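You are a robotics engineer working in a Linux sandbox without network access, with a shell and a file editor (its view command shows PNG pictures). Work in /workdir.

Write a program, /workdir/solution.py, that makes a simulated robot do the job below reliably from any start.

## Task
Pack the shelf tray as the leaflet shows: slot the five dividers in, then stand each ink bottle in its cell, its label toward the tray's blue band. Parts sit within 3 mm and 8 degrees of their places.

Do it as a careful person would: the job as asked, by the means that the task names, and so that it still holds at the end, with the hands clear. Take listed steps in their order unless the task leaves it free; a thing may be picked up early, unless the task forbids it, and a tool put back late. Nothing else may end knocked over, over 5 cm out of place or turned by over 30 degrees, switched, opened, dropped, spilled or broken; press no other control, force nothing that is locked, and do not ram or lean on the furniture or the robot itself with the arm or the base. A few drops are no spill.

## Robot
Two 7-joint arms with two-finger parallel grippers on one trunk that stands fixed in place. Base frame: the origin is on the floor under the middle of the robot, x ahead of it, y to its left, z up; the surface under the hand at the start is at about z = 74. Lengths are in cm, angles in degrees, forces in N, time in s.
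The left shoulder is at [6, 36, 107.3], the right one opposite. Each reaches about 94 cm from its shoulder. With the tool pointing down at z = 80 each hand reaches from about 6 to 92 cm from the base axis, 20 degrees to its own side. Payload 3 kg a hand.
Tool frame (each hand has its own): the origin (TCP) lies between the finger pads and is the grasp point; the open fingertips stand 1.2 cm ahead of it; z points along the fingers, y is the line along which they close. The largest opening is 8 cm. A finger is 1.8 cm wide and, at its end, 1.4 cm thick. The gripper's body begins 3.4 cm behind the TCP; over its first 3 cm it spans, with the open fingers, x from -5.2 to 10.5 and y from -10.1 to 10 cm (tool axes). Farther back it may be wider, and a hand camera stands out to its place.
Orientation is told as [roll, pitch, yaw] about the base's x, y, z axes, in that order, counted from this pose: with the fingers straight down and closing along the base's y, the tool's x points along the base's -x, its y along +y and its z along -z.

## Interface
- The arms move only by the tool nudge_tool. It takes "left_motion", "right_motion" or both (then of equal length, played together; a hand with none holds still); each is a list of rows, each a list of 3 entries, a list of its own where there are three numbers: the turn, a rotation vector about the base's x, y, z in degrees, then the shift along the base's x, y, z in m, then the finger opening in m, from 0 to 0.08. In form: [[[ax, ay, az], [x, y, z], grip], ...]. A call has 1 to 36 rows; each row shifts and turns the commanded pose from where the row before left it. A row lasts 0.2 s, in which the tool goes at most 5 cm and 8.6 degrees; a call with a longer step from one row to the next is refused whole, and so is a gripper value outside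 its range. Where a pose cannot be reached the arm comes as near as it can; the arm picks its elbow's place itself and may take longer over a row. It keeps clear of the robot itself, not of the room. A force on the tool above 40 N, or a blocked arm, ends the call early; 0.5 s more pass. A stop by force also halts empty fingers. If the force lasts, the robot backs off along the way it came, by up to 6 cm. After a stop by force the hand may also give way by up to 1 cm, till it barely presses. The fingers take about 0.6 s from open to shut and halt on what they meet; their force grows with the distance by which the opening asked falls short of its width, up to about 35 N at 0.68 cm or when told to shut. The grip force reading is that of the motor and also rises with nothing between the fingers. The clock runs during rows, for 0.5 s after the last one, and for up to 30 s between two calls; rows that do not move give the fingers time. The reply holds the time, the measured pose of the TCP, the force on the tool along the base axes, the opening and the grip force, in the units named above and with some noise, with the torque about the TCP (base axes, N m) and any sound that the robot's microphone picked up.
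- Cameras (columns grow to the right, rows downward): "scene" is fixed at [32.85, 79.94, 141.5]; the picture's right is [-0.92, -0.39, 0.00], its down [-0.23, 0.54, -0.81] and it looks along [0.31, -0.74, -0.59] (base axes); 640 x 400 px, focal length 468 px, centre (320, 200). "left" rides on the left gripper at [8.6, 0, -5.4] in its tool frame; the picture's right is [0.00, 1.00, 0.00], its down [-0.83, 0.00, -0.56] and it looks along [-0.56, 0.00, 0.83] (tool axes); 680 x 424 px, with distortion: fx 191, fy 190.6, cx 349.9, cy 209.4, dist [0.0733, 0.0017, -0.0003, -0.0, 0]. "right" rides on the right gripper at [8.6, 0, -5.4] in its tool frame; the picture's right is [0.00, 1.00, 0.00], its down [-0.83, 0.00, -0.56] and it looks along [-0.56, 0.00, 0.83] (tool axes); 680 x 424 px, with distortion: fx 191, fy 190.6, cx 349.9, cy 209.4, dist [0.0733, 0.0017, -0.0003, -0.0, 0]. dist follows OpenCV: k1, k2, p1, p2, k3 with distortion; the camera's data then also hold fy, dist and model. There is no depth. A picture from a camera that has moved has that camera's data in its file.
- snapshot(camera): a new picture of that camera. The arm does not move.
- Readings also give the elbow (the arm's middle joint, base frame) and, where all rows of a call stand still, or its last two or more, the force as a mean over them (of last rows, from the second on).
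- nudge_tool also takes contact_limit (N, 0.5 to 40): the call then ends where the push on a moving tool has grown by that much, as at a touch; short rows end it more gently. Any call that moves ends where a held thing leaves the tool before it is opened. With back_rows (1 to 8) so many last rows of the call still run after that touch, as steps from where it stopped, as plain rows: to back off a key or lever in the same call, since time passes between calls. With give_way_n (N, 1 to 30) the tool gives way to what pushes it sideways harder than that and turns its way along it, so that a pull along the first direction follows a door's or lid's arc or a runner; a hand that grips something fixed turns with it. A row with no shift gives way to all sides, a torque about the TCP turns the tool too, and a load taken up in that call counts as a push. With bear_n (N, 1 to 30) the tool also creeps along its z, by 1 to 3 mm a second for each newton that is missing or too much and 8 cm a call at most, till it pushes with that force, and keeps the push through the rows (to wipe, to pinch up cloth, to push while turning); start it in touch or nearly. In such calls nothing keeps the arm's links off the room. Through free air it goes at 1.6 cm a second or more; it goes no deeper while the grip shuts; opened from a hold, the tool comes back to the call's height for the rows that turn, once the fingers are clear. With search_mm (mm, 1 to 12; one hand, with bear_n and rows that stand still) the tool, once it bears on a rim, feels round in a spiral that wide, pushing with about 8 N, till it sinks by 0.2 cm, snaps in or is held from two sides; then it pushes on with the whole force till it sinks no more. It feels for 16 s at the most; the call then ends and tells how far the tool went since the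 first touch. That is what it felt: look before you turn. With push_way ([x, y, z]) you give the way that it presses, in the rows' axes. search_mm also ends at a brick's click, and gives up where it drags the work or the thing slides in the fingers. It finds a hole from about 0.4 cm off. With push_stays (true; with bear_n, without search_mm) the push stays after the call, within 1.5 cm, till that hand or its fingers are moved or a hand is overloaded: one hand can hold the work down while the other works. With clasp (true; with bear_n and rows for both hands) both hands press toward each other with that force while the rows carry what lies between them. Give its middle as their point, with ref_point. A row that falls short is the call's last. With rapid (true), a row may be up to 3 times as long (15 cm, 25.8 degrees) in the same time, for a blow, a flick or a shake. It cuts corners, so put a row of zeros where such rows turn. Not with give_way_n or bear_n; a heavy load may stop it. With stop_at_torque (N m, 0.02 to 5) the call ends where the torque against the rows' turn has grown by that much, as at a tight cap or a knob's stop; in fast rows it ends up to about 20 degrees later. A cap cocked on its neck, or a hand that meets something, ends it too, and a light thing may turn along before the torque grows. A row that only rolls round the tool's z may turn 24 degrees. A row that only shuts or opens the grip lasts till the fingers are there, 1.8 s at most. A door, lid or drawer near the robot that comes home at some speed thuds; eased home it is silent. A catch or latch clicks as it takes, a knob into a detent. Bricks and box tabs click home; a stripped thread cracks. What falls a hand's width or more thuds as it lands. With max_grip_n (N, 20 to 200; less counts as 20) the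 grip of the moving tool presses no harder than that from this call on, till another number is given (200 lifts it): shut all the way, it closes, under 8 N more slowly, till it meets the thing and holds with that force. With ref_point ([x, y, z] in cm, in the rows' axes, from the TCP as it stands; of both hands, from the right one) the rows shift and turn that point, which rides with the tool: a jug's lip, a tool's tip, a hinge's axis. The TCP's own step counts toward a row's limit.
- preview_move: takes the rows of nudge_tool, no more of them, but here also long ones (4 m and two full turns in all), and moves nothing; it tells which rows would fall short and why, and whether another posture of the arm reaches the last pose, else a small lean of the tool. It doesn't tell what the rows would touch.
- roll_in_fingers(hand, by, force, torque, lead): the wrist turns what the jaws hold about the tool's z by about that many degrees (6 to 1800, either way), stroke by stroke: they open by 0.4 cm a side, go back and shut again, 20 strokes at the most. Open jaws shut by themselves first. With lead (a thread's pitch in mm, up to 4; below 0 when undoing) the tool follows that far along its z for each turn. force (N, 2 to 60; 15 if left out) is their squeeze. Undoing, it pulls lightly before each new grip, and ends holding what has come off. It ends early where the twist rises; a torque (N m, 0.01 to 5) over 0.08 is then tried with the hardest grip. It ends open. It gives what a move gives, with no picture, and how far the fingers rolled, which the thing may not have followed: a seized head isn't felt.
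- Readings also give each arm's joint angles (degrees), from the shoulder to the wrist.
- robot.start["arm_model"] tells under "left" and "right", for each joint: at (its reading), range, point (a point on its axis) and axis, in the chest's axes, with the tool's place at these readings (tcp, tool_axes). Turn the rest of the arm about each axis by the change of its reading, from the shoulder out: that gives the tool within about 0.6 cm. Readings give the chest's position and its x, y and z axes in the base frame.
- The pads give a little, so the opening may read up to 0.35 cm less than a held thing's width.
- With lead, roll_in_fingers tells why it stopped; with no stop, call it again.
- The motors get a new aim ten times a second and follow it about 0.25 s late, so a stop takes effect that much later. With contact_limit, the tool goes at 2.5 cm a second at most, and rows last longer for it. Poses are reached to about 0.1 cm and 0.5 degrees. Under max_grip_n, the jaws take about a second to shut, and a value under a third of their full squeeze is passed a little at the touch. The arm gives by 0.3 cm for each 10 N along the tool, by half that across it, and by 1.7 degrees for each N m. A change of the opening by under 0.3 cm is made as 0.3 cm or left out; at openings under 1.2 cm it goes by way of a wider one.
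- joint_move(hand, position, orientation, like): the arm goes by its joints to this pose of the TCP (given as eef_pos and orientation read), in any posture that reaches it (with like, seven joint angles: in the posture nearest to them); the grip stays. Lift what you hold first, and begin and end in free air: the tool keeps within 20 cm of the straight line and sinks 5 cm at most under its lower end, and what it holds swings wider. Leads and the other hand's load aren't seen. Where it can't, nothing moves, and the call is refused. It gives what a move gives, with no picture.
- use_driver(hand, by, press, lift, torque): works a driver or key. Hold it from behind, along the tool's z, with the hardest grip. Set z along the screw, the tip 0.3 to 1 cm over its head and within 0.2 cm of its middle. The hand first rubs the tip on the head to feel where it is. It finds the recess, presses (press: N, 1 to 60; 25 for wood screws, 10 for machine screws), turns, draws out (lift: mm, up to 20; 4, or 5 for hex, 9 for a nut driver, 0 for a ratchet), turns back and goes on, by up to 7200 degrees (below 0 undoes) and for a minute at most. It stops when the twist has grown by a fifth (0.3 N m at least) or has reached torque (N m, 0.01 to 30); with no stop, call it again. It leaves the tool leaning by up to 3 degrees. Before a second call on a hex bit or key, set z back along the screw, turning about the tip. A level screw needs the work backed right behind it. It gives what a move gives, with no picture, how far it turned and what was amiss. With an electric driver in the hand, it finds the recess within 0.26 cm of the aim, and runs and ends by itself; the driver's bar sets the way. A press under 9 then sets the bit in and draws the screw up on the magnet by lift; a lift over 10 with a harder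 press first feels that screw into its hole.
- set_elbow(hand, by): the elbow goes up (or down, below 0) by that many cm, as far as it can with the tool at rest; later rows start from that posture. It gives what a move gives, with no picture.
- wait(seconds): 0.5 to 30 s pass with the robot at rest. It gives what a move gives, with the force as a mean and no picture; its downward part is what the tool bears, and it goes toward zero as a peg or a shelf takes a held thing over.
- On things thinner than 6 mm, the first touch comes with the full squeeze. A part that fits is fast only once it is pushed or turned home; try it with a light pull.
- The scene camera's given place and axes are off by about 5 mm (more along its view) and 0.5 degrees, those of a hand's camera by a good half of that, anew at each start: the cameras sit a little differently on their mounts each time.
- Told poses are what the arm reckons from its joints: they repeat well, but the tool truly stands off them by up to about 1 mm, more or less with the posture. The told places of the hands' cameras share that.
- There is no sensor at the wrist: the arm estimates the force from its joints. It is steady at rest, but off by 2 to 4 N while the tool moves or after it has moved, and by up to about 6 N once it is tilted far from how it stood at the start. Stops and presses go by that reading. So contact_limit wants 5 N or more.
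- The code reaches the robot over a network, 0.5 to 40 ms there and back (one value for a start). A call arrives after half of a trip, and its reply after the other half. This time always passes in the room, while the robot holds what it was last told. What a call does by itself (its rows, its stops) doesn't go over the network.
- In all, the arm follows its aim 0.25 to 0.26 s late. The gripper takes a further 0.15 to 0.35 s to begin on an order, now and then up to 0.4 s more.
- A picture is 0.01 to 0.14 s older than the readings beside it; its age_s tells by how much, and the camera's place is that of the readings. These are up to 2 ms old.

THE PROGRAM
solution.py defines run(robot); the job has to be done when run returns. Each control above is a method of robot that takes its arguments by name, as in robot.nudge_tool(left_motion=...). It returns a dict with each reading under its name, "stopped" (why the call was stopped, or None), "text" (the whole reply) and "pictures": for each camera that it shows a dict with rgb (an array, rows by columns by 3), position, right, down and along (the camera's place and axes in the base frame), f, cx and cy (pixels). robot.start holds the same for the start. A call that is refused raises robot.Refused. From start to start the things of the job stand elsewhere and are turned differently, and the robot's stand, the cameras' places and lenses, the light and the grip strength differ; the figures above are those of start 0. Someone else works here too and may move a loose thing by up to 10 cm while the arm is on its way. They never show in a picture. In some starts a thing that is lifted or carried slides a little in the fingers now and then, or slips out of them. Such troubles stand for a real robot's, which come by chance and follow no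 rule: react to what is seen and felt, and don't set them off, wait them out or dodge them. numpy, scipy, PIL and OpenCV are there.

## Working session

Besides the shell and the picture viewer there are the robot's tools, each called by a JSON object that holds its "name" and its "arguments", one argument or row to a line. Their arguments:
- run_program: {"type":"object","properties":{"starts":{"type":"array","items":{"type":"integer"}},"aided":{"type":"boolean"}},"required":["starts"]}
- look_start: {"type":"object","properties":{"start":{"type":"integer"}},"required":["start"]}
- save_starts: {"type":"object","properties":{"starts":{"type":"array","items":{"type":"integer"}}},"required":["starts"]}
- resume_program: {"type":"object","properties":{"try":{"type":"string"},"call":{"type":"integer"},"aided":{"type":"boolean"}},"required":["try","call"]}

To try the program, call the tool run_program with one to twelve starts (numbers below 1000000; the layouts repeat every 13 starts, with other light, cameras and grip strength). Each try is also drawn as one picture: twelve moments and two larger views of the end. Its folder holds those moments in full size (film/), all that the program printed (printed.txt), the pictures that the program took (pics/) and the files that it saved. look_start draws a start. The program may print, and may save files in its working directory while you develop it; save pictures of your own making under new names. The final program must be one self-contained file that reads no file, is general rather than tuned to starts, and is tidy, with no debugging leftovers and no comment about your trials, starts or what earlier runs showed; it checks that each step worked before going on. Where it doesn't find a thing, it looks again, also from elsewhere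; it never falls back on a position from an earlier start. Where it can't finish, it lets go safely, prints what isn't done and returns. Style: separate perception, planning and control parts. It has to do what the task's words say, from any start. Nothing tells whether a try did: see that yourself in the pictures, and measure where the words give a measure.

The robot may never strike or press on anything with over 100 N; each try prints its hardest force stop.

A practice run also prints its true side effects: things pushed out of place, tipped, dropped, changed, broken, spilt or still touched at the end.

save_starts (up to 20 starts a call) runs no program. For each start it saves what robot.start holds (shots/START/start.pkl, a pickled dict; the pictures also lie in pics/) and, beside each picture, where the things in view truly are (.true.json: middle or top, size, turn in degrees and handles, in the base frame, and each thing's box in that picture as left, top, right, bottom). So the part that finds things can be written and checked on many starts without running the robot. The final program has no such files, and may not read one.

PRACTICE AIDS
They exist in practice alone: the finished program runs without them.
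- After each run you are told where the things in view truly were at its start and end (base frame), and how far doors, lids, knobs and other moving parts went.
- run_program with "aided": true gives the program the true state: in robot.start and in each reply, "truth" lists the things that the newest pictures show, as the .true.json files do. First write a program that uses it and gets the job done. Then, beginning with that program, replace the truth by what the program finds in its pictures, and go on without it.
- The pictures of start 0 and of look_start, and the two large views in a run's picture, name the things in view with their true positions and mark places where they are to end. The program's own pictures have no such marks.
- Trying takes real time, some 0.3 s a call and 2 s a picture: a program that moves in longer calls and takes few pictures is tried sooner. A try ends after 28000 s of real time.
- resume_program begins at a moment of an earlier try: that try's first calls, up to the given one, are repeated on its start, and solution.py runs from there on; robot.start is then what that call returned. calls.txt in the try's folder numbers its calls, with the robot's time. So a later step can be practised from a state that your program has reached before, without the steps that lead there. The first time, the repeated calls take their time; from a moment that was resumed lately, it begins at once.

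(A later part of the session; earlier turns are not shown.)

```bash
cd /workdir; ls; wc -l src/*.py dev/tail.py; cat dev/tail.py
```

```text
dev
lay.py
mk.sh
pics
runs
shots
solution.py
src
start0
v
   116 src/0_head.py
   192 src/1_view.py
   148 src/2_card.py
   303 src/3_bottle.py
   140 src/4_table.py
   232 src/5_world.py
   296 src/6_plan.py
   104 src/7_control.py
   259 src/8_job.py
   369 src/9_pack.py
    52 dev/tail.py
  2211 total


# ---------------------------------------------------------------- development only
import pickle, time, traceback
_run = run
LOG = []
CUR = {}
def _stack(): return '>'.join(f.name for f in traceback.extract_stack()[:-2] if f.name not in ('work', 'fill_all', 'fill', 'attempt', 'advance', 'go_to_see', 'views_round') and any(f.name in vars(c) for c in (Packer, Handler, Scout)))
def _state():
    p = CUR.get('p')
    if p is None: return None
    w = p.world
    return dict(tray=w.tray, rack=w.rack, fixed=[(b.pose, b.half) for b in w.fixed], tray_missing=w.tray_missing, parts=[dict(copy.deepcopy(vars(x))) for x in w.parts],
                mounts={h: a.mount.error.copy() for h, a in p.arms.items()}, hand=p.arm.hand, hold=None if p.arm.hold is None else p.arm.hold.pose)
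class Proxy:
    def __init__(s, r): s.r = r; s.start = r.start; s.Refused = r.Refused; s.n = 0; s.clock = 0; s.truth = {}
    def __getattr__(s, name):
        def call(**kw):
            st = _stack()
            if s.n >= MAX_CALLS or CUR['p'].setbacks > MAX_SETBACKS: raise RuntimeError('dev cutoff')
            if HOOK: kw = HOOK(s, name, kw, st) or kw
            r = getattr(s.r, name)(**kw); s.n += 1
            e = dict(kind=name, tag=st, n=s.n, truth=r.get('truth'), state=_state())
            if name == 'snapshot':
                h = kw['camera']; p = dict(r['pictures'][h]); p['png'] = cv2.imencode('.png', p.pop('rgb'))[1]
                e.update(kind='snap', hand=h, pic=p, opening=CUR['p'].arms[h].opening, pose=CUR['p'].arms[h].pose)
                print(f"{s.n:4d} {s.clock:6.1f} snap {h[0]} {st}")
            else:
                e.update(rep={k: v for k, v in r.items() if k not in ('pictures', 'truth')}, args=kw); s.clock = r.get('clock', s.clock)
                for h in HANDS:
                    if h + '_motion' in kw or kw.get('hand') == h:
                        print(f"{s.n:4d} {s.clock:6.1f} {name[:5]} {h[0]} {st} n{len(kw.get(h + '_motion', []))} p{r[h + '_eef_pos']} o{r[h + '_orientation']} F{r[h + '_wrist_force']} g{r[h + '_opening']} j{[round(q) for q in r[h + '_joint angles'][:3]]} {(r['stopped'] or '')[:70]}")
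            LOG.append(e)
            return r
        return call
HOOK = None
MAX_CALLS, MAX_SETBACKS = 480, 6
_init = Packer.__init__
def _i(self, robot): CUR['p'] = self; _init(self, robot)
Packer.__init__ = _i
def run(robot):
    t0 = time.process_time()
    for h in HANDS:
        if h not in robot.start.get('pictures', {}): continue
        p = dict(robot.start['pictures'][h]); p['png'] = cv2.imencode('.png', p.pop('rgb'))[1]
        LOG.append(dict(kind='snap', tag='start', n=0, hand=h, pic=p, opening=8, truth=robot.start.get('truth'), state=None, pose=None))
    try: _run(Proxy(robot))
    except Exception: print('CRASH', traceback.format_exc())
    finally:
        LOG.append(dict(kind='end', tag='end', n=-1, truth=None, state=_state()))
        pickle.dump(LOG, open('log.pkl', 'wb'))
    print('cpu %.0f' % (time.process_time() - t0)); print(' ' * 3000)
```

```bash
cd /workdir; cat src/0_head.py src/1_view.py
```

```text
"""Packs the shelf tray: five dividers into their slots, then ten ink bottles into their cells.

Lengths are in cm and angles in degrees; frames are 4 x 4 matrices in the robot's base frame.
The file has four parts: perception, planning, control, and the job that ties them together.
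"""
import contextlib
import copy
import functools
from dataclasses import dataclass, field

import cv2
import numpy as np
from scipy import ndimage
from scipy.spatial.transform import Rotation, Slerp

# ======================================================================================
# The parts and the robot
# ======================================================================================

TABLE_Z = 74.0

# Tray frame: origin under the middle of the tray, x along it, the blue band on the -y wall.
TRAY_HALF = np.array([12.65, 5.15])
TRAY_HEIGHT, TRAY_FLOOR = 4.0, 0.4
CARD = 0.3
SLOTS_X = (-7.5, -2.5, 2.5, 7.5)
COLUMNS_X = (-10.0, -5.0, 0.0, 5.0, 10.0)
ROWS_Y = (2.5, -2.5)                # the leaflet fills the back row first
COLOURS = ("red", "orange", "green", "blue", "purple")

# Divider frame: origin in the middle of the foot, x along the card.
DIVIDER_HEIGHT = 3.6
LONG_HALF, SHORT_HALF = 13.2, 5.7
EAR_LENGTH, EAR_HEIGHT = 1.0, 1.8

# Bottle frame: origin in the middle of the foot, the label on the -y face.
BOTTLE_HALF = 2.2
SHOULDER_HEIGHT = 5.8
BOTTLE_HEIGHT = 7.8
CAP_RADIUS = 1.4

HANDS = ("left", "right")
SIDE = {"left": 1.0, "right": -1.0}
SHOULDER = {"left": np.array([6.0, 36.0, 107.3]), "right": np.array([6.0, -36.0, 107.3])}
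WRIST_BEHIND, WRIST_ASIDE = 20.7, 8.8       # from the TCP to the wrist's joint, along and across the tool
LEAST_REACH, FULL_REACH = 28.0, 70.8        # from the shoulder to the wrist's joint
TWIST_MIDDLE, FULL_TWIST = {"left": -45.0, "right": 45.0}, 150.0
CROSS_REACH = 28.0                          # how far a hand may go to the other one's side
TOOL_DOWN = np.diag([-1.0, 1.0, -1.0])


# ======================================================================================
# Geometry
# ======================================================================================

def wrap(angle, period=360.0):
    return (angle + period / 2) % period - period / 2


def turn(rotvec):
    return Rotation.from_rotvec(rotvec, degrees=True).as_matrix()


def turn_of(matrix):
    return Rotation.from_matrix(matrix[:3, :3]).as_rotvec(degrees=True)


def rigid(position, rotation):
    out = np.eye(4)
    out[:3, :3], out[:3, 3] = rotation, position
    return out


def frame(x=0.0, y=0.0, z=0.0, yaw=0.0):
    c, s = np.cos(np.radians(yaw)), np.sin(np.radians(yaw))
    return np.array([[c, -s, 0, x], [s, c, 0, y], [0, 0, 1, z], [0, 0, 0, 1.0]])


def tool_frame(position, yaw, tilt=0.0):
    """The tool pointing down, heading at yaw, its fingers leaning ahead by tilt."""
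    return rigid(position, frame(yaw=yaw)[:3, :3] @ turn([0, -tilt, 0]) @ TOOL_DOWN)


def inverse(pose):
    return rigid(-pose[:3, 3] @ pose[:3, :3], pose[:3, :3].T)


def apply(pose, points):
    return np.asarray(points, float) @ pose[:3, :3].T + pose[:3, 3]


def raised(pose, height):
    return frame(z=height) @ pose


def yaw_of(pose):
    """Heading taken from the y axis, which a lean of the tool leaves level."""
    return np.degrees(np.arctan2(-pose[0, 1], pose[1, 1]))


def gap(a, b):
    """Distance and angle between two frames."""
    return np.linalg.norm(a[:3, 3] - b[:3, 3]), np.linalg.norm(turn_of(inverse(a) @ b))


def grid(*axes):
    return np.stack(np.meshgrid(*axes, indexing="ij"), -1).reshape(-1, len(axes))


def span(low, high, step):
    return np.linspace(low, high, max(2, int(np.ceil((high - low) / step)) + 1))


def between(a, b, share):
    return rigid(a[:3, 3] + share * (b - a)[:3, 3], turn(share * turn_of(b @ inverse(a))) @ a[:3, :3])


# ======================================================================================
# Perception: pictures
# ======================================================================================

CAMERA_MOUNT = rigid([8.6, 0.0, -5.4], turn([0, -34.208, 0]) @ turn([0, 0, 90]))
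LAST_CLEAR_ROW = 362        # below it a hand's camera sees the gripper's body
# Each colour's hue, half its range, and the least saturation that sets it apart from grey and card.
HUES = {"red": (355.0, 12.0, 0.12), "orange": (19.0, 7.0, 0.22), "green": (138.0, 25.0, 0.06),
        "blue": (229.0, 10.0, 0.06), "purple": (280.0, 20.0, 0.06)}


@dataclass
class Block:
    """A box with rounded upright edges; half is measured to the outside."""
    pose: np.ndarray
    half: tuple
    radius: float = 0.0

    def entry(self, starts, ends):
        """The share of each straight way at which it enters the block; 1 or more if it doesn't."""
        back = inverse(self.pose)
        starts = apply(back, starts)
        way = apply(back, ends) - starts
        way = np.where(np.abs(way) < 1e-9, 1e-9, way)
        a, b = (-np.array(self.half) - starts) / way, (np.array(self.half) - starts) / way
        enter, leave = np.minimum(a, b).max(-1), np.maximum(a, b).min(-1)
        return np.where((enter < leave) & (leave > 0), enter, 1.0)

    def surface(self, step):
        """Points all over its faces."""
        points = grid(*(span(-half, half, step) for half in self.half))
        points = points[np.isclose(np.abs(points), self.half).any(1)]
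        core = np.clip(points[:, :2], self.radius - np.array(self.half[:2]), np.array(self.half[:2]) - self.radius)
        out = points[:, :2] - core
        points[:, :2] = core + out * np.minimum(1, self.radius / (np.linalg.norm(out, axis=1, keepdims=True) + 1e-9))
        return apply(self.pose, points)

    def distance(self, points):
        q = np.abs(apply(inverse(self.pose), points)) - self.half
        side = q[..., :2] + self.radius
        flat = np.linalg.norm(np.maximum(side, 0), axis=-1) + np.minimum(side.max(-1), 0) - self.radius
        both = np.stack([flat, q[..., 2]], -1)
        return np.linalg.norm(np.maximum(both, 0), axis=-1) + np.minimum(both.max(-1), 0)


def finger_blocks(tool, opening):
    blocks = []
    for side in (-1, 1):
        blocks.append(Block(tool @ frame(0, side * (opening / 2 + 0.7), 0.1), (1.05, 0.85, 1.25)))
        blocks.append(Block(tool @ frame(0, side * (opening / 2 + 1.6), -2.3), (1.25, 1.3, 1.3)))
    return blocks


class Mount:
    """How far a hand's camera truly sits from where it is told to be."""

    def __init__(self):
        self.error = np.eye(4)


class View:
    """One picture of a hand's camera, balanced so that the table top is neutral and of brightness 1."""

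    def __init__(self, picture, mount, opening):
        u, _, v = np.linalg.svd(np.array([picture[k] for k in ("right", "down", "along")], float).T)
        self.told = rigid(picture["position"], u @ v)
        self.tool = self.told @ inverse(CAMERA_MOUNT)
        self.mount, self.opening = mount, opening
        self.focal = np.array([picture["f"], picture.get("fy", picture["f"])], float)
        self.centre = np.array([picture["cx"], picture["cy"]], float)
        self.lens = np.array(picture.get("dist", np.zeros(5)), float)
        self.rgb = self._balanced(np.asarray(picture["rgb"], np.float32))
        self.fingers = finger_blocks(self.tool, opening)

    @staticmethod
    def _balanced(rgb):
        pixels = rgb[:LAST_CLEAR_ROW:4, ::4].reshape(-1, 3) + 1
        light = pixels.mean(1)
        grey = (np.ptp(pixels, axis=1) < 0.3 * light) & (light > 0.3 * np.percentile(light, 90))
        pixels = pixels[grey] if grey.sum() > 100 else pixels
        warmth = pixels[:, 0] / pixels[:, 2]
        return rgb / np.median(pixels[warmth <= np.percentile(warmth, 60)], axis=0)

    def from_tool(self):
        """The same picture with the tool's frame in place of the base frame."""
        view = copy.copy(self)
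        view.told, view.tool, view.fingers = CAMERA_MOUNT, np.eye(4), finger_blocks(np.eye(4), self.opening)
        return view

    @property
    def pose(self):
        return self.told @ self.mount.error

    @property
    def eye(self):
        return self.pose[:3, 3]

    def project(self, points):
        q = apply(inverse(self.pose), points)
        depth = np.maximum(q[..., 2], 1e-3 + 0.2 * np.hypot(q[..., 0], q[..., 1]))
        x, y = q[..., 0] / depth, q[..., 1] / depth
        k1, k2, p1, p2, k3 = self.lens
        r = x * x + y * y
        grow = 1 + r * (k1 + r * (k2 + r * k3))
        bent = (x * grow + 2 * p1 * x * y + p2 * (r + 2 * x * x), y * grow + p1 * (r + 2 * y * y) + 2 * p2 * x * y)
        return np.stack(bent, -1) * self.focal + self.centre

    def rays(self, pixels):
        """Unit vectors from the eye through a list of pixels."""
        matrix = np.array([[self.focal[0], 0, self.centre[0]], [0, self.focal[1], self.centre[1]], [0, 0, 1]])
        flat = cv2.undistortPoints(np.reshape(pixels, (-1, 1, 2)).astype(float), matrix, self.lens)[:, 0]
        rays = np.column_stack([flat, np.ones(len(flat))]) @ self.pose[:3, :3].T
        return rays / np.linalg.norm(rays, axis=1, keepdims=True)

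    def inside(self, pixels, margin=3):
        u, v = pixels[..., 0], pixels[..., 1]
        return (u > margin) & (u < self.rgb.shape[1] - 1 - margin) & (v > margin) & (v < LAST_CLEAR_ROW)

    def sees(self, points, blocks=()):
        seen = self.inside(self.project(points))
        for block in [*self.fingers, *blocks]:
            seen &= block.entry(self.eye, points) >= 1
        return seen

    def sample(self, pixels, image=None):
        """Values of the picture, or of a map made from it, at an array of pixels."""
        image = self.rgb if image is None else image
        flat = pixels.reshape(-1, 2).astype(np.float32)
        padded = np.resize(flat, (-(-len(flat) // 256), 256, 2))
        values = cv2.remap(image, padded, None, cv2.INTER_LINEAR, borderMode=cv2.BORDER_REPLICATE)
        return values.reshape(-1, *image.shape[2:])[:len(flat)].reshape(pixels.shape[:-1] + image.shape[2:])

    def colours(self, points):
        return self.sample(self.project(points))


def hue_of(rgb):
    """Hue in degrees and saturation of an array of colours."""
    hsv = cv2.cvtColor(np.ascontiguousarray(rgb, np.float32).reshape(1, -1, 3), cv2.COLOR_RGB2HSV)
    return hsv[0, :, 0].reshape(rgb.shape[:-1]), hsv[0, :, 1].reshape(rgb.shape[:-1])


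def ramp(value, low, high):
    return np.clip((value - low) / (high - low), 0, 1)


def likeness(rgb, colour, faint=0.12):
    """From 0 to 1: how well each pixel fits a named colour."""
    hue, saturation = hue_of(rgb)
    middle, width, least = HUES[colour]
    value, faint = rgb.max(-1), max(faint, least)
    return (ramp(np.abs(wrap(hue - middle)), width + 4, width)
            * ramp(saturation * value / (value + 0.08), faint, 2 * faint))


@dataclass
class Marks:
    """Points of a model, each with the line in one picture on which it was found."""
    view: View
    points: np.ndarray
    pixels: np.ndarray
    normals: np.ndarray
    sigma: np.ndarray

    def misses(self, pose):
        return ((self.view.project(apply(pose, self.points)) - self.pixels) * self.normals).sum(1) / self.sigma


@dataclass
class Fit:
    pose: np.ndarray
    share: float        # of the model's marks in sight, how many agree
    count: int          # how many are in sight


def solve(misses, start, spread, rounds=4):
    """Robust least squares; spread tells how far each unknown is expected to lie from zero."""
    x, spread = np.array(start, float), np.asarray(spread, float)
    for _ in range(rounds):
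        r = misses(x)
        slope = np.stack([(misses(x + step) - r) / 1e-3 for step in 1e-3 * np.eye(len(x))], 1)
        weight = 1 / (1 + (r / 2.5) ** 2)
        normal = slope.T @ (slope * weight[:, None]) + np.diag(spread ** -2.0)
        x -= np.linalg.solve(normal, slope.T @ (weight * r) + x / spread ** 2)
    return x


def shifted(pose, x):
    """A pose moved in its own axes, by x, y and yaw or by three shifts and a rotation vector."""
    return pose @ (frame(x[0], x[1], 0, x[2]) if len(x) == 3 else rigid(x[:3], turn(x[3:])))
```

```bash
cd /workdir; cat src/2_card.py src/3_bottle.py
```

```text
# ======================================================================================
# Perception: the tray and the dividers, by the flutes that show on their cut edges
# ======================================================================================

FLUTE_PITCH = 0.765
FLUTES_ASIDE = (-0.08, -0.075)      # the pattern lies off the middle of the card


def strips_along(a, b, pieces):
    """Straight pieces of a cut edge, as rows of middle and half-length vector."""
    a, b = np.array(a, float), np.array(b, float)
    return [(a + (b - a) * (k + 0.5) / pieces, (b - a) / pieces / 2 * 0.86) for k in range(pieces)]


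def rim_strips():
    x, y = TRAY_HALF - CARD / 2
    strips = [strip for side in (-1, 1) for strip in strips_along((-x, side * y, 0), (x, side * y, 0), 5)
              + strips_along((side * x, -y, 0), (side * x, y, 0), 2)]
    return moved_strips(frame(*FLUTES_ASIDE, TRAY_HEIGHT), np.array(strips))


def top_strips(long):
    x = 12.5 if long else 5.0
    return np.array(strips_along((-x, 0, DIVIDER_HEIGHT), (x, 0, DIVIDER_HEIGHT), 5 if long else 2))


def moved_strips(pose, strips):
    return np.stack([apply(pose, strips[:, 0]), strips[:, 1] @ pose[:3, :3].T], 1)


def flute_marks(view, pose, strips, search, blocks=()):
    """Finds each strip's chequered pattern sideways of its place. Also counts the strips that should show."""
    along = np.linspace(-1, 1, 49)
    aside = np.arange(-search - 0.3, search + 0.301, 0.04)
    length = np.linalg.norm(strips[:, 1], axis=1)
    normal = np.cross([0, 0, 1], strips[:, 1]) / length[:, None]
    line = strips[:, None, 0] + along[None, :, None] * strips[:, None, 1]
    seen = view.sees(apply(pose, line) + [0, 0, 0.05], blocks)
    patch = view.colours(apply(pose, line[:, None] + aside[None, :, None, None] * normal[:, None, None]))
    red = patch[..., 0]
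    contrast = red / (red.mean((1, 2), keepdims=True) + 0.15)
    weight = ndimage.gaussian_filter1d(seen * 1.0, 2, axis=1, mode="constant") * seen
    weight /= weight.sum(1, keepdims=True) + 1e-9
    contrast -= (contrast * weight[:, None]).sum(2, keepdims=True)

    def amplitude(pitch):
        wave = np.exp(2j * np.pi * along * length[:, None] / pitch) * weight
        return np.abs((contrast * wave[:, None]).sum(2))

    strength = amplitude(FLUTE_PITCH)
    clutter = (amplitude(FLUTE_PITCH * 1.6) + amplitude(FLUTE_PITCH * 0.7)) / 2
    strength = ndimage.gaussian_filter1d(strength, 2.0, axis=1)
    rows = np.arange(len(strips))
    best = strength[:, 6:-6].argmax(1) + 6
    low, peak, high = (strength[rows, best + k] for k in (-1, 0, 1))
    offset = aside[best] + 0.04 * np.clip((high - low) / (2 * (2 * peak - low - high) + 1e-9), -1, 1)
    middle = (line * weight[..., None]).sum(1)
    found_at = apply(pose, middle + offset[:, None] * normal)
    pixels = view.project(found_at)
    way = view.project(found_at + 0.1 * (strips[:, 1] / length[:, None]) @ pose[:3, :3].T) - pixels
    normals = way[:, ::-1] * [1, -1] / (np.linalg.norm(way, axis=1, keepdims=True) + 1e-9)
    across = np.abs(((view.project(found_at + 0.1 * normal @ pose[:3, :3].T) - pixels) * normals).sum(1))
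    expected = (seen.mean(1) > 0.55) & (np.minimum(across, np.linalg.norm(way, axis=1)) > 0.55)
    clutter = ndimage.uniform_filter1d(clutter, 7, axis=1)[rows, best]
    found = (seen.mean(1) > 0.55) & (peak > 0.008) & (peak > 2.5 * clutter) & (peak >= np.maximum(low, high))
    sigma = 0.12 + 0.6 * clutter / (peak + 1e-9) + 0.01 * across * 10
    marks = Marks(view, middle[found], pixels[found], normals[found], sigma[found])
    return marks, (found | expected).sum()


def fit_strips(views, pose, strips, blocks=(), searches=(0.8, 0.3), spread=(1.0, 1.0, 5.0)):
    """Slides a thing on the table until its cut edges lie on the flutes that the views show."""
    x = np.zeros(3)
    for search in searches:
        hits = [flute_marks(view, shifted(pose, x), strips, search, blocks) for view in views]

        def misses(x):
            return np.concatenate([marks.misses(shifted(pose, x)) for marks, _ in hits])

        x = solve(misses, x, spread, rounds=6)
    count = sum(count for _, count in hits)
    return Fit(shifted(pose, x), (np.abs(misses(x)) < 5).sum() / max(2, count), count)


def calibrate(views, pose, strips, blocks=()):
    """Finds the error of one camera's mount, and the tray's pose, from views taken with the hand turned."""
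    mount = views[0].mount
    x = np.zeros(9)

    def misses(x):
        mount.error = shifted(np.eye(4), x[3:])
        return np.concatenate([marks.misses(shifted(pose, x[:3])) for marks in hits])

    for search in (1.0, 0.5, 0.25):
        hits = [flute_marks(view, shifted(pose, x[:3]), strips, search, blocks)[0] for view in views]
        x = solve(misses, x, (1, 1, 3, 0.3, 0.3, 0.3, 0.3, 0.3, 0.3), rounds=6)
        agreeing = (np.abs(misses(x)) < 4).sum()
    return Fit(shifted(pose, x[:3]), agreeing / (len(views) * len(strips)), agreeing)


def divider_half(kind):
    return LONG_HALF if kind == "long" else SHORT_HALF


def divider_blocks(pose, kind):
    half = divider_half(kind)
    return [Block(pose @ frame(z=DIVIDER_HEIGHT / 2), (half - EAR_LENGTH, CARD / 2, DIVIDER_HEIGHT / 2)),
            Block(pose @ frame(z=DIVIDER_HEIGHT - EAR_HEIGHT / 2), (half, CARD / 2, EAR_HEIGHT / 2))]


class DividerHold:
    """Follows a divider in the fingers by the pattern on its top edge, which the camera sees end on."""

    def __init__(self, view, kind, pose):
        self.first = self.pose = inverse(view.tool) @ pose
        half = divider_half(kind)
        edge = grid(np.arange(-half, half, 0.06), (0,), (DIVIDER_HEIGHT,))
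        self.edge = apply(self.pose, edge)
        distance = np.linalg.norm(self.edge - CAMERA_MOUNT[:3, 3], axis=1)
        self.usable = view.inside(view.project(apply(pose, edge)), 8) & (np.abs(self.edge[:, 0]) > 1.8) & (distance < 15)
        self.pattern = self._pattern(view, self.edge)

    def _pattern(self, view, edges):
        across = cv2.blur(view.rgb[..., 0], (3, 1))
        light = np.log(view.sample(view.project(apply(view.tool, edges)), across) + 0.1)
        light = np.clip(light - ndimage.gaussian_filter1d(light, 8, axis=-1), -0.5, 0.5)[..., self.usable]
        return light / (np.linalg.norm(light, axis=-1, keepdims=True) + 1e-9)

    def measure(self, views):
        """Updates the divider's pose in the tool's frame; tells whether the pictures showed it."""
        def slide(x):
            return rigid([x[0], 0, x[1]], turn([0, x[2], 0]))

        def match(tries):
            edges = np.array([apply(slide(x), self.edge) for x in tries])
            alike = np.mean([self._pattern(view, edges) @ self.pattern for view in views], axis=0)
            return alike - 0.03 * np.linalg.norm(tries / [0.5, 0.5, 5], axis=1)

        best = np.zeros(3)
        if match(best[None])[0] < 0.9:
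            for scale in (1.0, 0.25, 0.06):
                tries = best + scale * grid(np.linspace(-0.9, 0.9, 13), np.linspace(-0.9, 0.9, 13), np.linspace(-12, 12, 17))
                best = tries[match(tries).argmax()]
        shown = match(best[None])[0] > 0.6
        if shown:
            self.pose = slide(best) @ self.first
        return shown


# ======================================================================================
# Perception: the bottles, by their coloured outlines, cap tops and labels
# ======================================================================================

BODY_ROUNDING = 0.5
DISC_RADIUS = 0.98
EDGE_INSET = 0.7        # pixels by which a glossy thing's colour ends short of its outline
LABEL_HALF, LABEL_LOW, LABEL_HIGH = 1.72, 2.16, 4.41


def bottle_blocks(pose):
    cap = (BOTTLE_HEIGHT - SHOULDER_HEIGHT) / 2
    return [Block(pose @ frame(z=SHOULDER_HEIGHT / 2), (BOTTLE_HALF, BOTTLE_HALF, SHOULDER_HEIGHT / 2), BODY_ROUNDING),
            Block(pose @ frame(z=SHOULDER_HEIGHT + cap), (CAP_RADIUS, CAP_RADIUS, cap), CAP_RADIUS)]


def disc_outline():
    outs = np.array([frame(yaw=yaw)[:3, 0] for yaw in range(0, 360, 36)])
    return np.array([DISC_RADIUS * outs + [0, 0, BOTTLE_HEIGHT], np.cross([0, 0, 1], outs), outs])


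def bottle_outline(eye, labelled):
    """Where the colour ends for an eye in the bottle's frame: points, their tangents and outward ways."""
    half = np.array([BOTTLE_HALF, BOTTLE_HALF, SHOULDER_HEIGHT / 2]) - BODY_ROUNDING
    axes, rows = np.eye(3), []
    for k in range(3):
        for a, b in grid((-1, 1), (-1, 1))[..., None] * axes[[k - 1, k - 2]]:
            middle = (a + b) * half + [0, 0, SHOULDER_HEIGHT / 2]
            out = np.cross(axes[k], middle - eye)
            out *= np.sign(out @ (a + b)) / np.linalg.norm(out)
            if min(out @ a, out @ b) > -0.05:
                rows += [(middle + t * half * axes[k] + BODY_ROUNDING * out, axes[k], out)
                         for t in (-0.9, -0.45, 0, 0.45, 0.9)]
    if eye[2] - BOTTLE_HEIGHT > 0.3 * np.linalg.norm(eye[:2]):
        rows += list(disc_outline().transpose(1, 0, 2))
    if labelled and -eye[1] - BOTTLE_HALF > 0.3 * np.linalg.norm(eye[::2] - [0, LABEL_HIGH]):
        for x in (-1.3, 0, 1.3):
            rows += [((x, -BOTTLE_HALF, LABEL_LOW), axes[0], axes[2]), ((x, -BOTTLE_HALF, LABEL_HIGH), axes[0], -axes[2])]
    return np.array(rows).reshape(-1, 3, 3).transpose(1, 0, 2)


def edge_marks(view, colour, pose, outline, search, blocks=()):
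    """Finds where a colour ends, up to search cm from each point of an outline. Also counts those in sight."""
    points, tangents, outs = outline
    placed = apply(pose, points)
    seen = view.sees(placed, blocks)
    if not seen.any():
        return Marks(view, np.zeros((0, 3)), np.zeros((0, 2)), np.zeros((0, 2)), np.zeros(0)), 0
    points, placed = points[seen], placed[seen]
    pixels = view.project(placed)
    way = view.project(placed + 0.05 * tangents[seen] @ pose[:3, :3].T) - pixels
    normals = way[:, ::-1] * [1, -1] / (np.linalg.norm(way, axis=1, keepdims=True) + 1e-9)
    normals *= np.sign(((view.project(placed + 0.05 * outs[seen] @ pose[:3, :3].T) - pixels) * normals).sum(1))[:, None]
    reach = max(2.0, search * view.focal[0] / np.linalg.norm(placed - view.eye, axis=1).mean())
    steps = np.arange(-np.ceil(reach) - 3, np.ceil(reach) + 3.1, 0.5)
    line = pixels[:, None] + steps[None, :, None] * normals[:, None]
    rgb = sum(view.sample(line + k * (normals[:, ::-1] * [1, -1])[:, None]) for k in (-1, 0, 1)) / 3
    like = likeness(ndimage.uniform_filter1d(rgb, 3, axis=1), colour, faint=0.06)
    tint = rgb - rgb.mean(-1, keepdims=True)
    across = tint[:, :-10] - tint[:, 10:]
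    across /= np.linalg.norm(across, axis=-1, keepdims=True) + 1e-6
    fall = ((tint[:, 3:-7] - tint[:, 7:-3]) * across).sum(-1)
    gate = np.maximum(like[:, :-10], like[:, 2:-8]) * (1 - 0.9 * like[:, 10:])
    crest = (fall[:, 1:-1] >= np.maximum(fall[:, :-2], fall[:, 2:])) * (fall * gate)[:, 1:-1]
    best = (crest * np.exp(-0.5 * (steps[6:-6] / reach) ** 2)).argmax(1) + 1
    rows = np.arange(len(points))
    low, peak, high = (fall[rows, best + k] for k in (-1, 0, 1))
    offset = steps[best + 5] + 0.5 * np.clip((high - low) / (2 * (2 * peak - low - high) + 1e-9), -1, 1)
    found = (crest[rows, best - 1] > 0.015) & (gate[rows, best] > 0.3)
    marks = Marks(view, points[found], (pixels + (offset[:, None] + EDGE_INSET) * normals)[found], normals[found],
                  0.25 + 0.02 / peak[found])
    return marks, len(points)


def own_cap(pose):
    return Block(pose @ frame(z=6.7), (1.3, 1.3, 1.0))


def fit_outline(views, colour, outline, place, spread, blocks=(), searches=(0.8, 0.4, 0.2)):
    """Fits the pose place(x) to the views; outline(view, pose) gives the points at which the colour ends."""
    x = np.zeros(len(spread))
    for search in searches:
        pose = place(x)
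        hits = [edge_marks(view, colour, pose, outline(view, pose), search, [own_cap(pose), *blocks]) for view in views]

        def misses(x):
            pose = place(x)
            return np.concatenate([marks.misses(pose) for marks, _ in hits])

        x = solve(misses, x, spread)
    count = sum(count for _, count in hits)
    return Fit(place(x), (np.abs(misses(x)) < 3).sum() / max(12, count), count)


def fit_bottle(views, colour, pose, spread, blocks=(), labelled=False, searches=(0.8, 0.4, 0.2)):
    """Fits a bottle near a pose: on its level if spread has three entries, freely if it has six."""
    def outline(view, pose):
        return bottle_outline(apply(inverse(pose), view.eye), labelled)

    middle = frame(z=BOTTLE_HEIGHT / 2)
    return fit_outline(views, colour, outline, lambda x: shifted(pose @ middle, x) @ inverse(middle), spread, blocks, searches)


def bottle_filling(view, colour, pose, blocks=()):
    """How much of a bottle's coloured surface is in sight, and how well the picture fits there."""
    band = grid((-1.2, 0, 1.2), (-BOTTLE_HALF,), (1.3, 4.9))
    points = np.vstack([apply(frame(yaw=yaw), band) for yaw in (0, 90, 180, 270)]
                       + [grid((-1.55, 1.55), (-1.55, 1.55), (SHOULDER_HEIGHT,)), grid((-0.4, 0.4), (-0.4, 0.4), (BOTTLE_HEIGHT,))])
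    normals = np.repeat([[0, -1, 0], [1, 0, 0], [0, 1, 0], [-1, 0, 0], [0, 0, 1]], [6, 6, 6, 6, 8], axis=0)
    rays = apply(inverse(pose), view.eye) - points
    placed = apply(pose, points)
    seen = ((rays * normals).sum(1) > 0.25 * np.linalg.norm(rays, axis=1)) & view.sees(
        placed, [own_cap(pose), *blocks])
    return seen.sum() / 14, likeness(view.colours(placed), colour)[seen].sum() / max(1, seen.sum())


def label_evidence(view, colour, pose, blocks=()):
    """For each of the four faces, from -y round by +x: above 0 where the label shows, below 0 where it doesn't."""
    evidence = np.zeros(4)
    for k in range(4):
        face = pose @ frame(yaw=90 * k)
        label = apply(face, grid(np.linspace(-1.2, 1.2, 5), (-BOTTLE_HALF,), (2.6, 3.0, 3.4, 3.8, 4.1)))
        ray = view.eye - label[12]
        slant, distance = -face[:3, 1] @ ray / np.linalg.norm(ray), np.linalg.norm(ray)
        seen = view.sees(label, blocks)
        if slant < 0.2 or seen.sum() < 6:
            continue
        rgb = view.colours(label)[seen]
        coloured = likeness(rgb, colour).mean()
        pale = ((hue_of(rgb)[1] < 0.25) & (rgb.max(-1) > 0.25)).mean()
        weight = seen.mean() * ramp(slant, 0.15, 0.45) * min(1.0, (25 / distance) ** 2)
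        evidence[k] = weight * (ramp(coloured, 0.35, 0.15) * ramp(pale, 0.3, 0.6) - ramp(coloured, 0.5, 0.8))
    return evidence


def cap_tops(view, step=0.2):
    """Guesses at standing bottles: coloured discs in dark rings, at the height of a cap. Rows of colour, x, y."""
    xs, ys = (np.arange(c - 32, c + 32, step) for c in view.eye[:2])
    plane = grid(xs, ys, [TABLE_Z + BOTTLE_HEIGHT]).reshape(len(xs), len(ys), 3)
    pixels = view.project(plane)
    rgb = view.sample(pixels)
    rise = view.eye[2] - plane[0, 0, 2]
    usable = view.inside(pixels, 6) & (np.linalg.norm(plane - view.eye, axis=-1) < 2.6 * rise)
    radius = np.linalg.norm(grid(*[np.arange(-8, 9) * step] * 2), axis=1).reshape(17, 17)

    def mean(image, low, high):
        kernel = ((radius >= low) & (radius < high)).astype(np.float32)
        return cv2.filter2D(image.astype(np.float32), -1, kernel / kernel.sum())

    value = rgb.max(-1)
    dark = ramp(mean(value, 1.15, 1.4) / (mean(value, 0, 0.85) + 0.01), 0.95, 0.45)
    guesses = []
    for colour in COLOURS:
        score = mean(likeness(rgb, colour), 0, 0.85) * dark * usable
        peaks = np.argwhere((score > 0.35) & (score == ndimage.maximum_filter(score, 15)))
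        guesses += [(score[i, j], colour, xs[i], ys[j]) for i, j in peaks]
    return [guess[1:] for guess in sorted(guesses, reverse=True)[:24]]


def fit_standing(views, colour, pose, blocks=()):
    """The best fit of an upright bottle near a pose; its yaw is only known to a quarter turn."""
    fits = [fit_bottle(views, colour, pose @ frame(yaw=yaw), (1, 1, 30), blocks) for yaw in (0, 30, 60)]
    return max(fits, key=lambda fit: fit.share)


class BottleHold:
    """Follows a bottle in the fingers by its outline as the camera saw it at the grasp."""

    def __init__(self, view, colour, pose, labelled):
        self.colour = colour
        self.first = self.pose = inverse(view.tool) @ pose
        points, tangents, outs = outline = bottle_outline(apply(inverse(pose), view.eye), labelled)
        marks, _ = edge_marks(view, colour, pose, outline, 0.2, [own_cap(pose)])
        found = (points[:, None] == marks.points).all(2).any(1)
        ahead = Marks(view, marks.points + 0.1 * outs[found], marks.pixels, marks.normals, marks.sigma)
        off = 0.1 * marks.misses(pose) / (marks.misses(pose) - ahead.misses(pose))
        self.outline = np.array([marks.points + off[:, None] * outs[found], tangents[found], outs[found]])[:, np.abs(off) < 0.2]

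    def measure(self, views):
        """Updates the bottle's pose in the tool's frame; tells whether the pictures showed it."""
        def place(x):
            return rigid([x[0], 0, x[1]], turn([0, x[2], 0])) @ self.first @ frame(yaw=x[3])

        views = [view.from_tool() for view in views]
        fits = [fit_outline(views, self.colour, lambda *_: self.outline, place, spread, (), searches)
                for spread, searches in (((0.03, 0.03, 0.3, 0.4), (0.1,)), ((0.1, 0.1, 1.5, 1.5), (0.3, 0.2, 0.1)),
                                         ((0.4, 0.4, 6.0, 6.0), (1.0, 0.6, 0.3, 0.15)))]
        best = max(zip(fits, (0.12, 0.08, 0.0)), key=lambda pair: pair[0].share + pair[1])[0]
        if best.share > 0.4:
            self.pose = best.pose
        return best.share > 0.4


# ======================================================================================
# Perception: a bottle that has fallen, in whatever pose
# ======================================================================================

class Clues:
    """What one picture tells of a stray bottle, once the known things in it are accounted for."""

    def __init__(self, view, colour, screens, lookalikes):
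        self.view = view
        height, width = view.rgb.shape[:2]
        pixels = grid(np.arange(0.5, height, 2), np.arange(0.5, width, 2))[:, ::-1]
        ends = view.eye + 200 * view.rays(pixels)

        def depth_map(blocks):
            depth = np.ones(len(ends), np.float32)
            for block in blocks:
                corners = view.project(apply(block.pose, grid(*[(-half, 0, half) for half in block.half])))
                near = ((pixels > corners.min(0) - 6) & (pixels < corners.max(0) + 6)).all(1)
                depth[near] = np.minimum(depth[near], block.entry(view.eye, ends[near]))
            return cv2.resize(200 * depth.reshape(height // 2, -1), (width, height), interpolation=cv2.INTER_NEAREST)

        self.depth = depth_map([*view.fingers, *screens])
        coloured = likeness(view.rgb, colour)
        taken = cv2.erode(depth_map(lookalikes), np.ones((5, 5))) < 200
        dark = ramp(view.rgb.max(-1), 0.6, 0.4) * ramp(np.ptp(view.rgb, axis=-1), 0.16, 0.1) * (1 - coloured)
        pale = ramp(view.rgb.min(-1), 0.3, 0.5) * ramp(hue_of(view.rgb)[1], 0.3, 0.2)
        body = 2 * coloured * np.where(taken, 0.5, 1) - 1
        self.maps = cv2.GaussianBlur(np.dstack([body, body + pale, 2 * dark - 1]).astype(np.float32), (0, 0), 1.0)

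    def read(self, points):
        """At each point, from -1 to 1, how well the picture fits glass, glass or label, and cap; 0 if hidden."""
        pixels = self.view.project(points)
        in_front = np.linalg.norm(points - self.view.eye, axis=-1) < self.view.sample(pixels, self.depth) + 0.5
        return self.view.sample(pixels, self.maps) * (self.view.inside(pixels) & in_front)[..., None]


def bottle_skin():
    """Patches of a bottle's surface: middles, outward vectors as long as their areas, and which clue they show."""
    rows = []
    for yaw in range(0, 360, 90):
        face = frame(yaw=yaw)
        for x, z in grid((-1.65, -0.55, 0.55, 1.65), (0.6, 1.6, 2.7, 3.9, 5.1)):
            rows.append((*apply(face, (x, -BOTTLE_HALF + 0.1, z)), *-1.25 * face[:3, 1], LABEL_LOW < z < LABEL_HIGH))
        rows += [(*apply(face, (x, 1.7, SHOULDER_HEIGHT)), 0, 0, 1.5, 0) for x in (0, 1.6)]
        rows += [(*apply(face, (0.4, 0.4, BOTTLE_HEIGHT)), 0, 0, 1.5, 0)]
        rows += [(*apply(face, (x, y, 0)), 0, 0, -2.2, 0) for x, y in ((0, 1.5), (1.5, 1.5))]
    for yaw, z in grid(range(0, 360, 30), (6.3, 7.3)):
        out = frame(yaw=yaw)[:3, 0]
        rows.append((*CAP_RADIUS * 0.95 * out[:2], z, *1.2 * out, 2))
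    rows = np.array(rows, float)
    return rows[:, :3], rows[:, 3:6], rows[:, 6].astype(int)


def stray_places(clues, count=3):
    """Points over the table at which the pictures agree on glass of a colour that nothing known explains."""
    axes = MAP_X[::4], MAP_Y[::4], TABLE_Z + np.arange(1.0, 11)
    points = grid(*axes)
    votes = np.array([clue.read(points)[:, 0] for clue in clues])
    score = np.maximum(votes, 0).sum(0) + 0.6 * np.minimum(votes, 0).sum(0)
    score = ndimage.uniform_filter(score.reshape([len(axis) for axis in axes]), 3)
    peaks = np.flatnonzero((score == ndimage.maximum_filter(score, 7)) & (score > 0.5))
    return points[peaks[np.argsort(-score.ravel()[peaks])[:count]]]


def stray_poses(clues, middle, blocks, count=4):
    """Rough poses of a bottle whose body lies near a point, by a random search; the likeliest first."""
    rng = np.random.default_rng(0)
    points, outs, kinds = bottle_skin()
    body = bottle_blocks(frame(z=0.15))[0]
    body.half = tuple(np.array(body.half) - 0.3)
    centre = np.array([0, 0, SHOULDER_HEIGHT / 2])
    space = middle + grid(*[np.arange(-20, 21) * 0.45] * 3)
    room = np.min([space[:, 2] - TABLE_Z] + [block.distance(space) for block in blocks if block.distance(middle) < 9], 0)

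    def merit(places, rotations):
        placed = places[:, None] + (points - centre) @ rotations.transpose(0, 2, 1)
        solid = np.concatenate([placed, (placed[:, ::3] + places[:, None]) / 2], 1)
        free = ndimage.map_coordinates(room.reshape(41, 41, 41), np.moveaxis(solid - middle, -1, 0) / 0.45 + 20,
                                       order=1, mode="nearest")
        total = -3 * np.maximum(0.1 - free, 0).sum(1) - 5 * np.maximum(free.min(1) - 0.4, 0)
        for clue in clues:
            eye = ((clue.view.eye - places)[:, None] @ rotations) + centre
            rays = eye - points
            area = np.maximum((rays * outs).sum(-1) / np.linalg.norm(rays, axis=-1), 0) * (body.entry(eye, points) >= 1)
            total += (area * clue.read(placed)[:, np.arange(len(points)), kinds]).sum(1)
        return total

    places = middle + rng.normal(size=(4000, 3)) * 1.2
    rotations = Rotation.random(len(places), rng).as_matrix()
    scores = merit(places, rotations)
    for keep, scale in ((80, 1.2), (70, 1.0), (50, 0.7), (40, 0.5), (30, 0.35), (20, 0.25), (12, 0.15), (12, 0.1)):
        best = np.argsort(-scores)[:keep]
        steps = rng.normal(size=(keep, 40, 6)) * scale * (np.arange(40) > 0)[:, None]
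        places = (places[best, None] + 0.6 * steps[..., :3]).reshape(-1, 3)
        rotations = turn(16 * steps[..., 3:].reshape(-1, 3)) @ np.repeat(rotations[best], 40, 0)
        scores = merit(places, rotations)
        best = scores.reshape(keep, 40).argmax(1) + 40 * np.arange(keep)
        places, rotations, scores = places[best], rotations[best], scores[best]
    return [rigid(places[k] - rotations[k] @ centre, rotations[k]) for k in np.argsort(-scores)[:count]]


def settled(pose):
    """A bottle's pose, made quite upright if it nearly is, and then put on the level that it is nearest to."""
    if pose[2, 2] < 0.995:
        return pose
    levels = TABLE_Z + np.array([0, TRAY_FLOOR, RACK_THICKNESS, TRAY_HEIGHT])
    level = levels[np.abs(levels - pose[2, 3]).argmin()]
    return frame(*apply(pose, [0, 0, 4])[:2], level if abs(level - pose[2, 3]) < 0.3 else pose[2, 3], yaw_of(pose))
```

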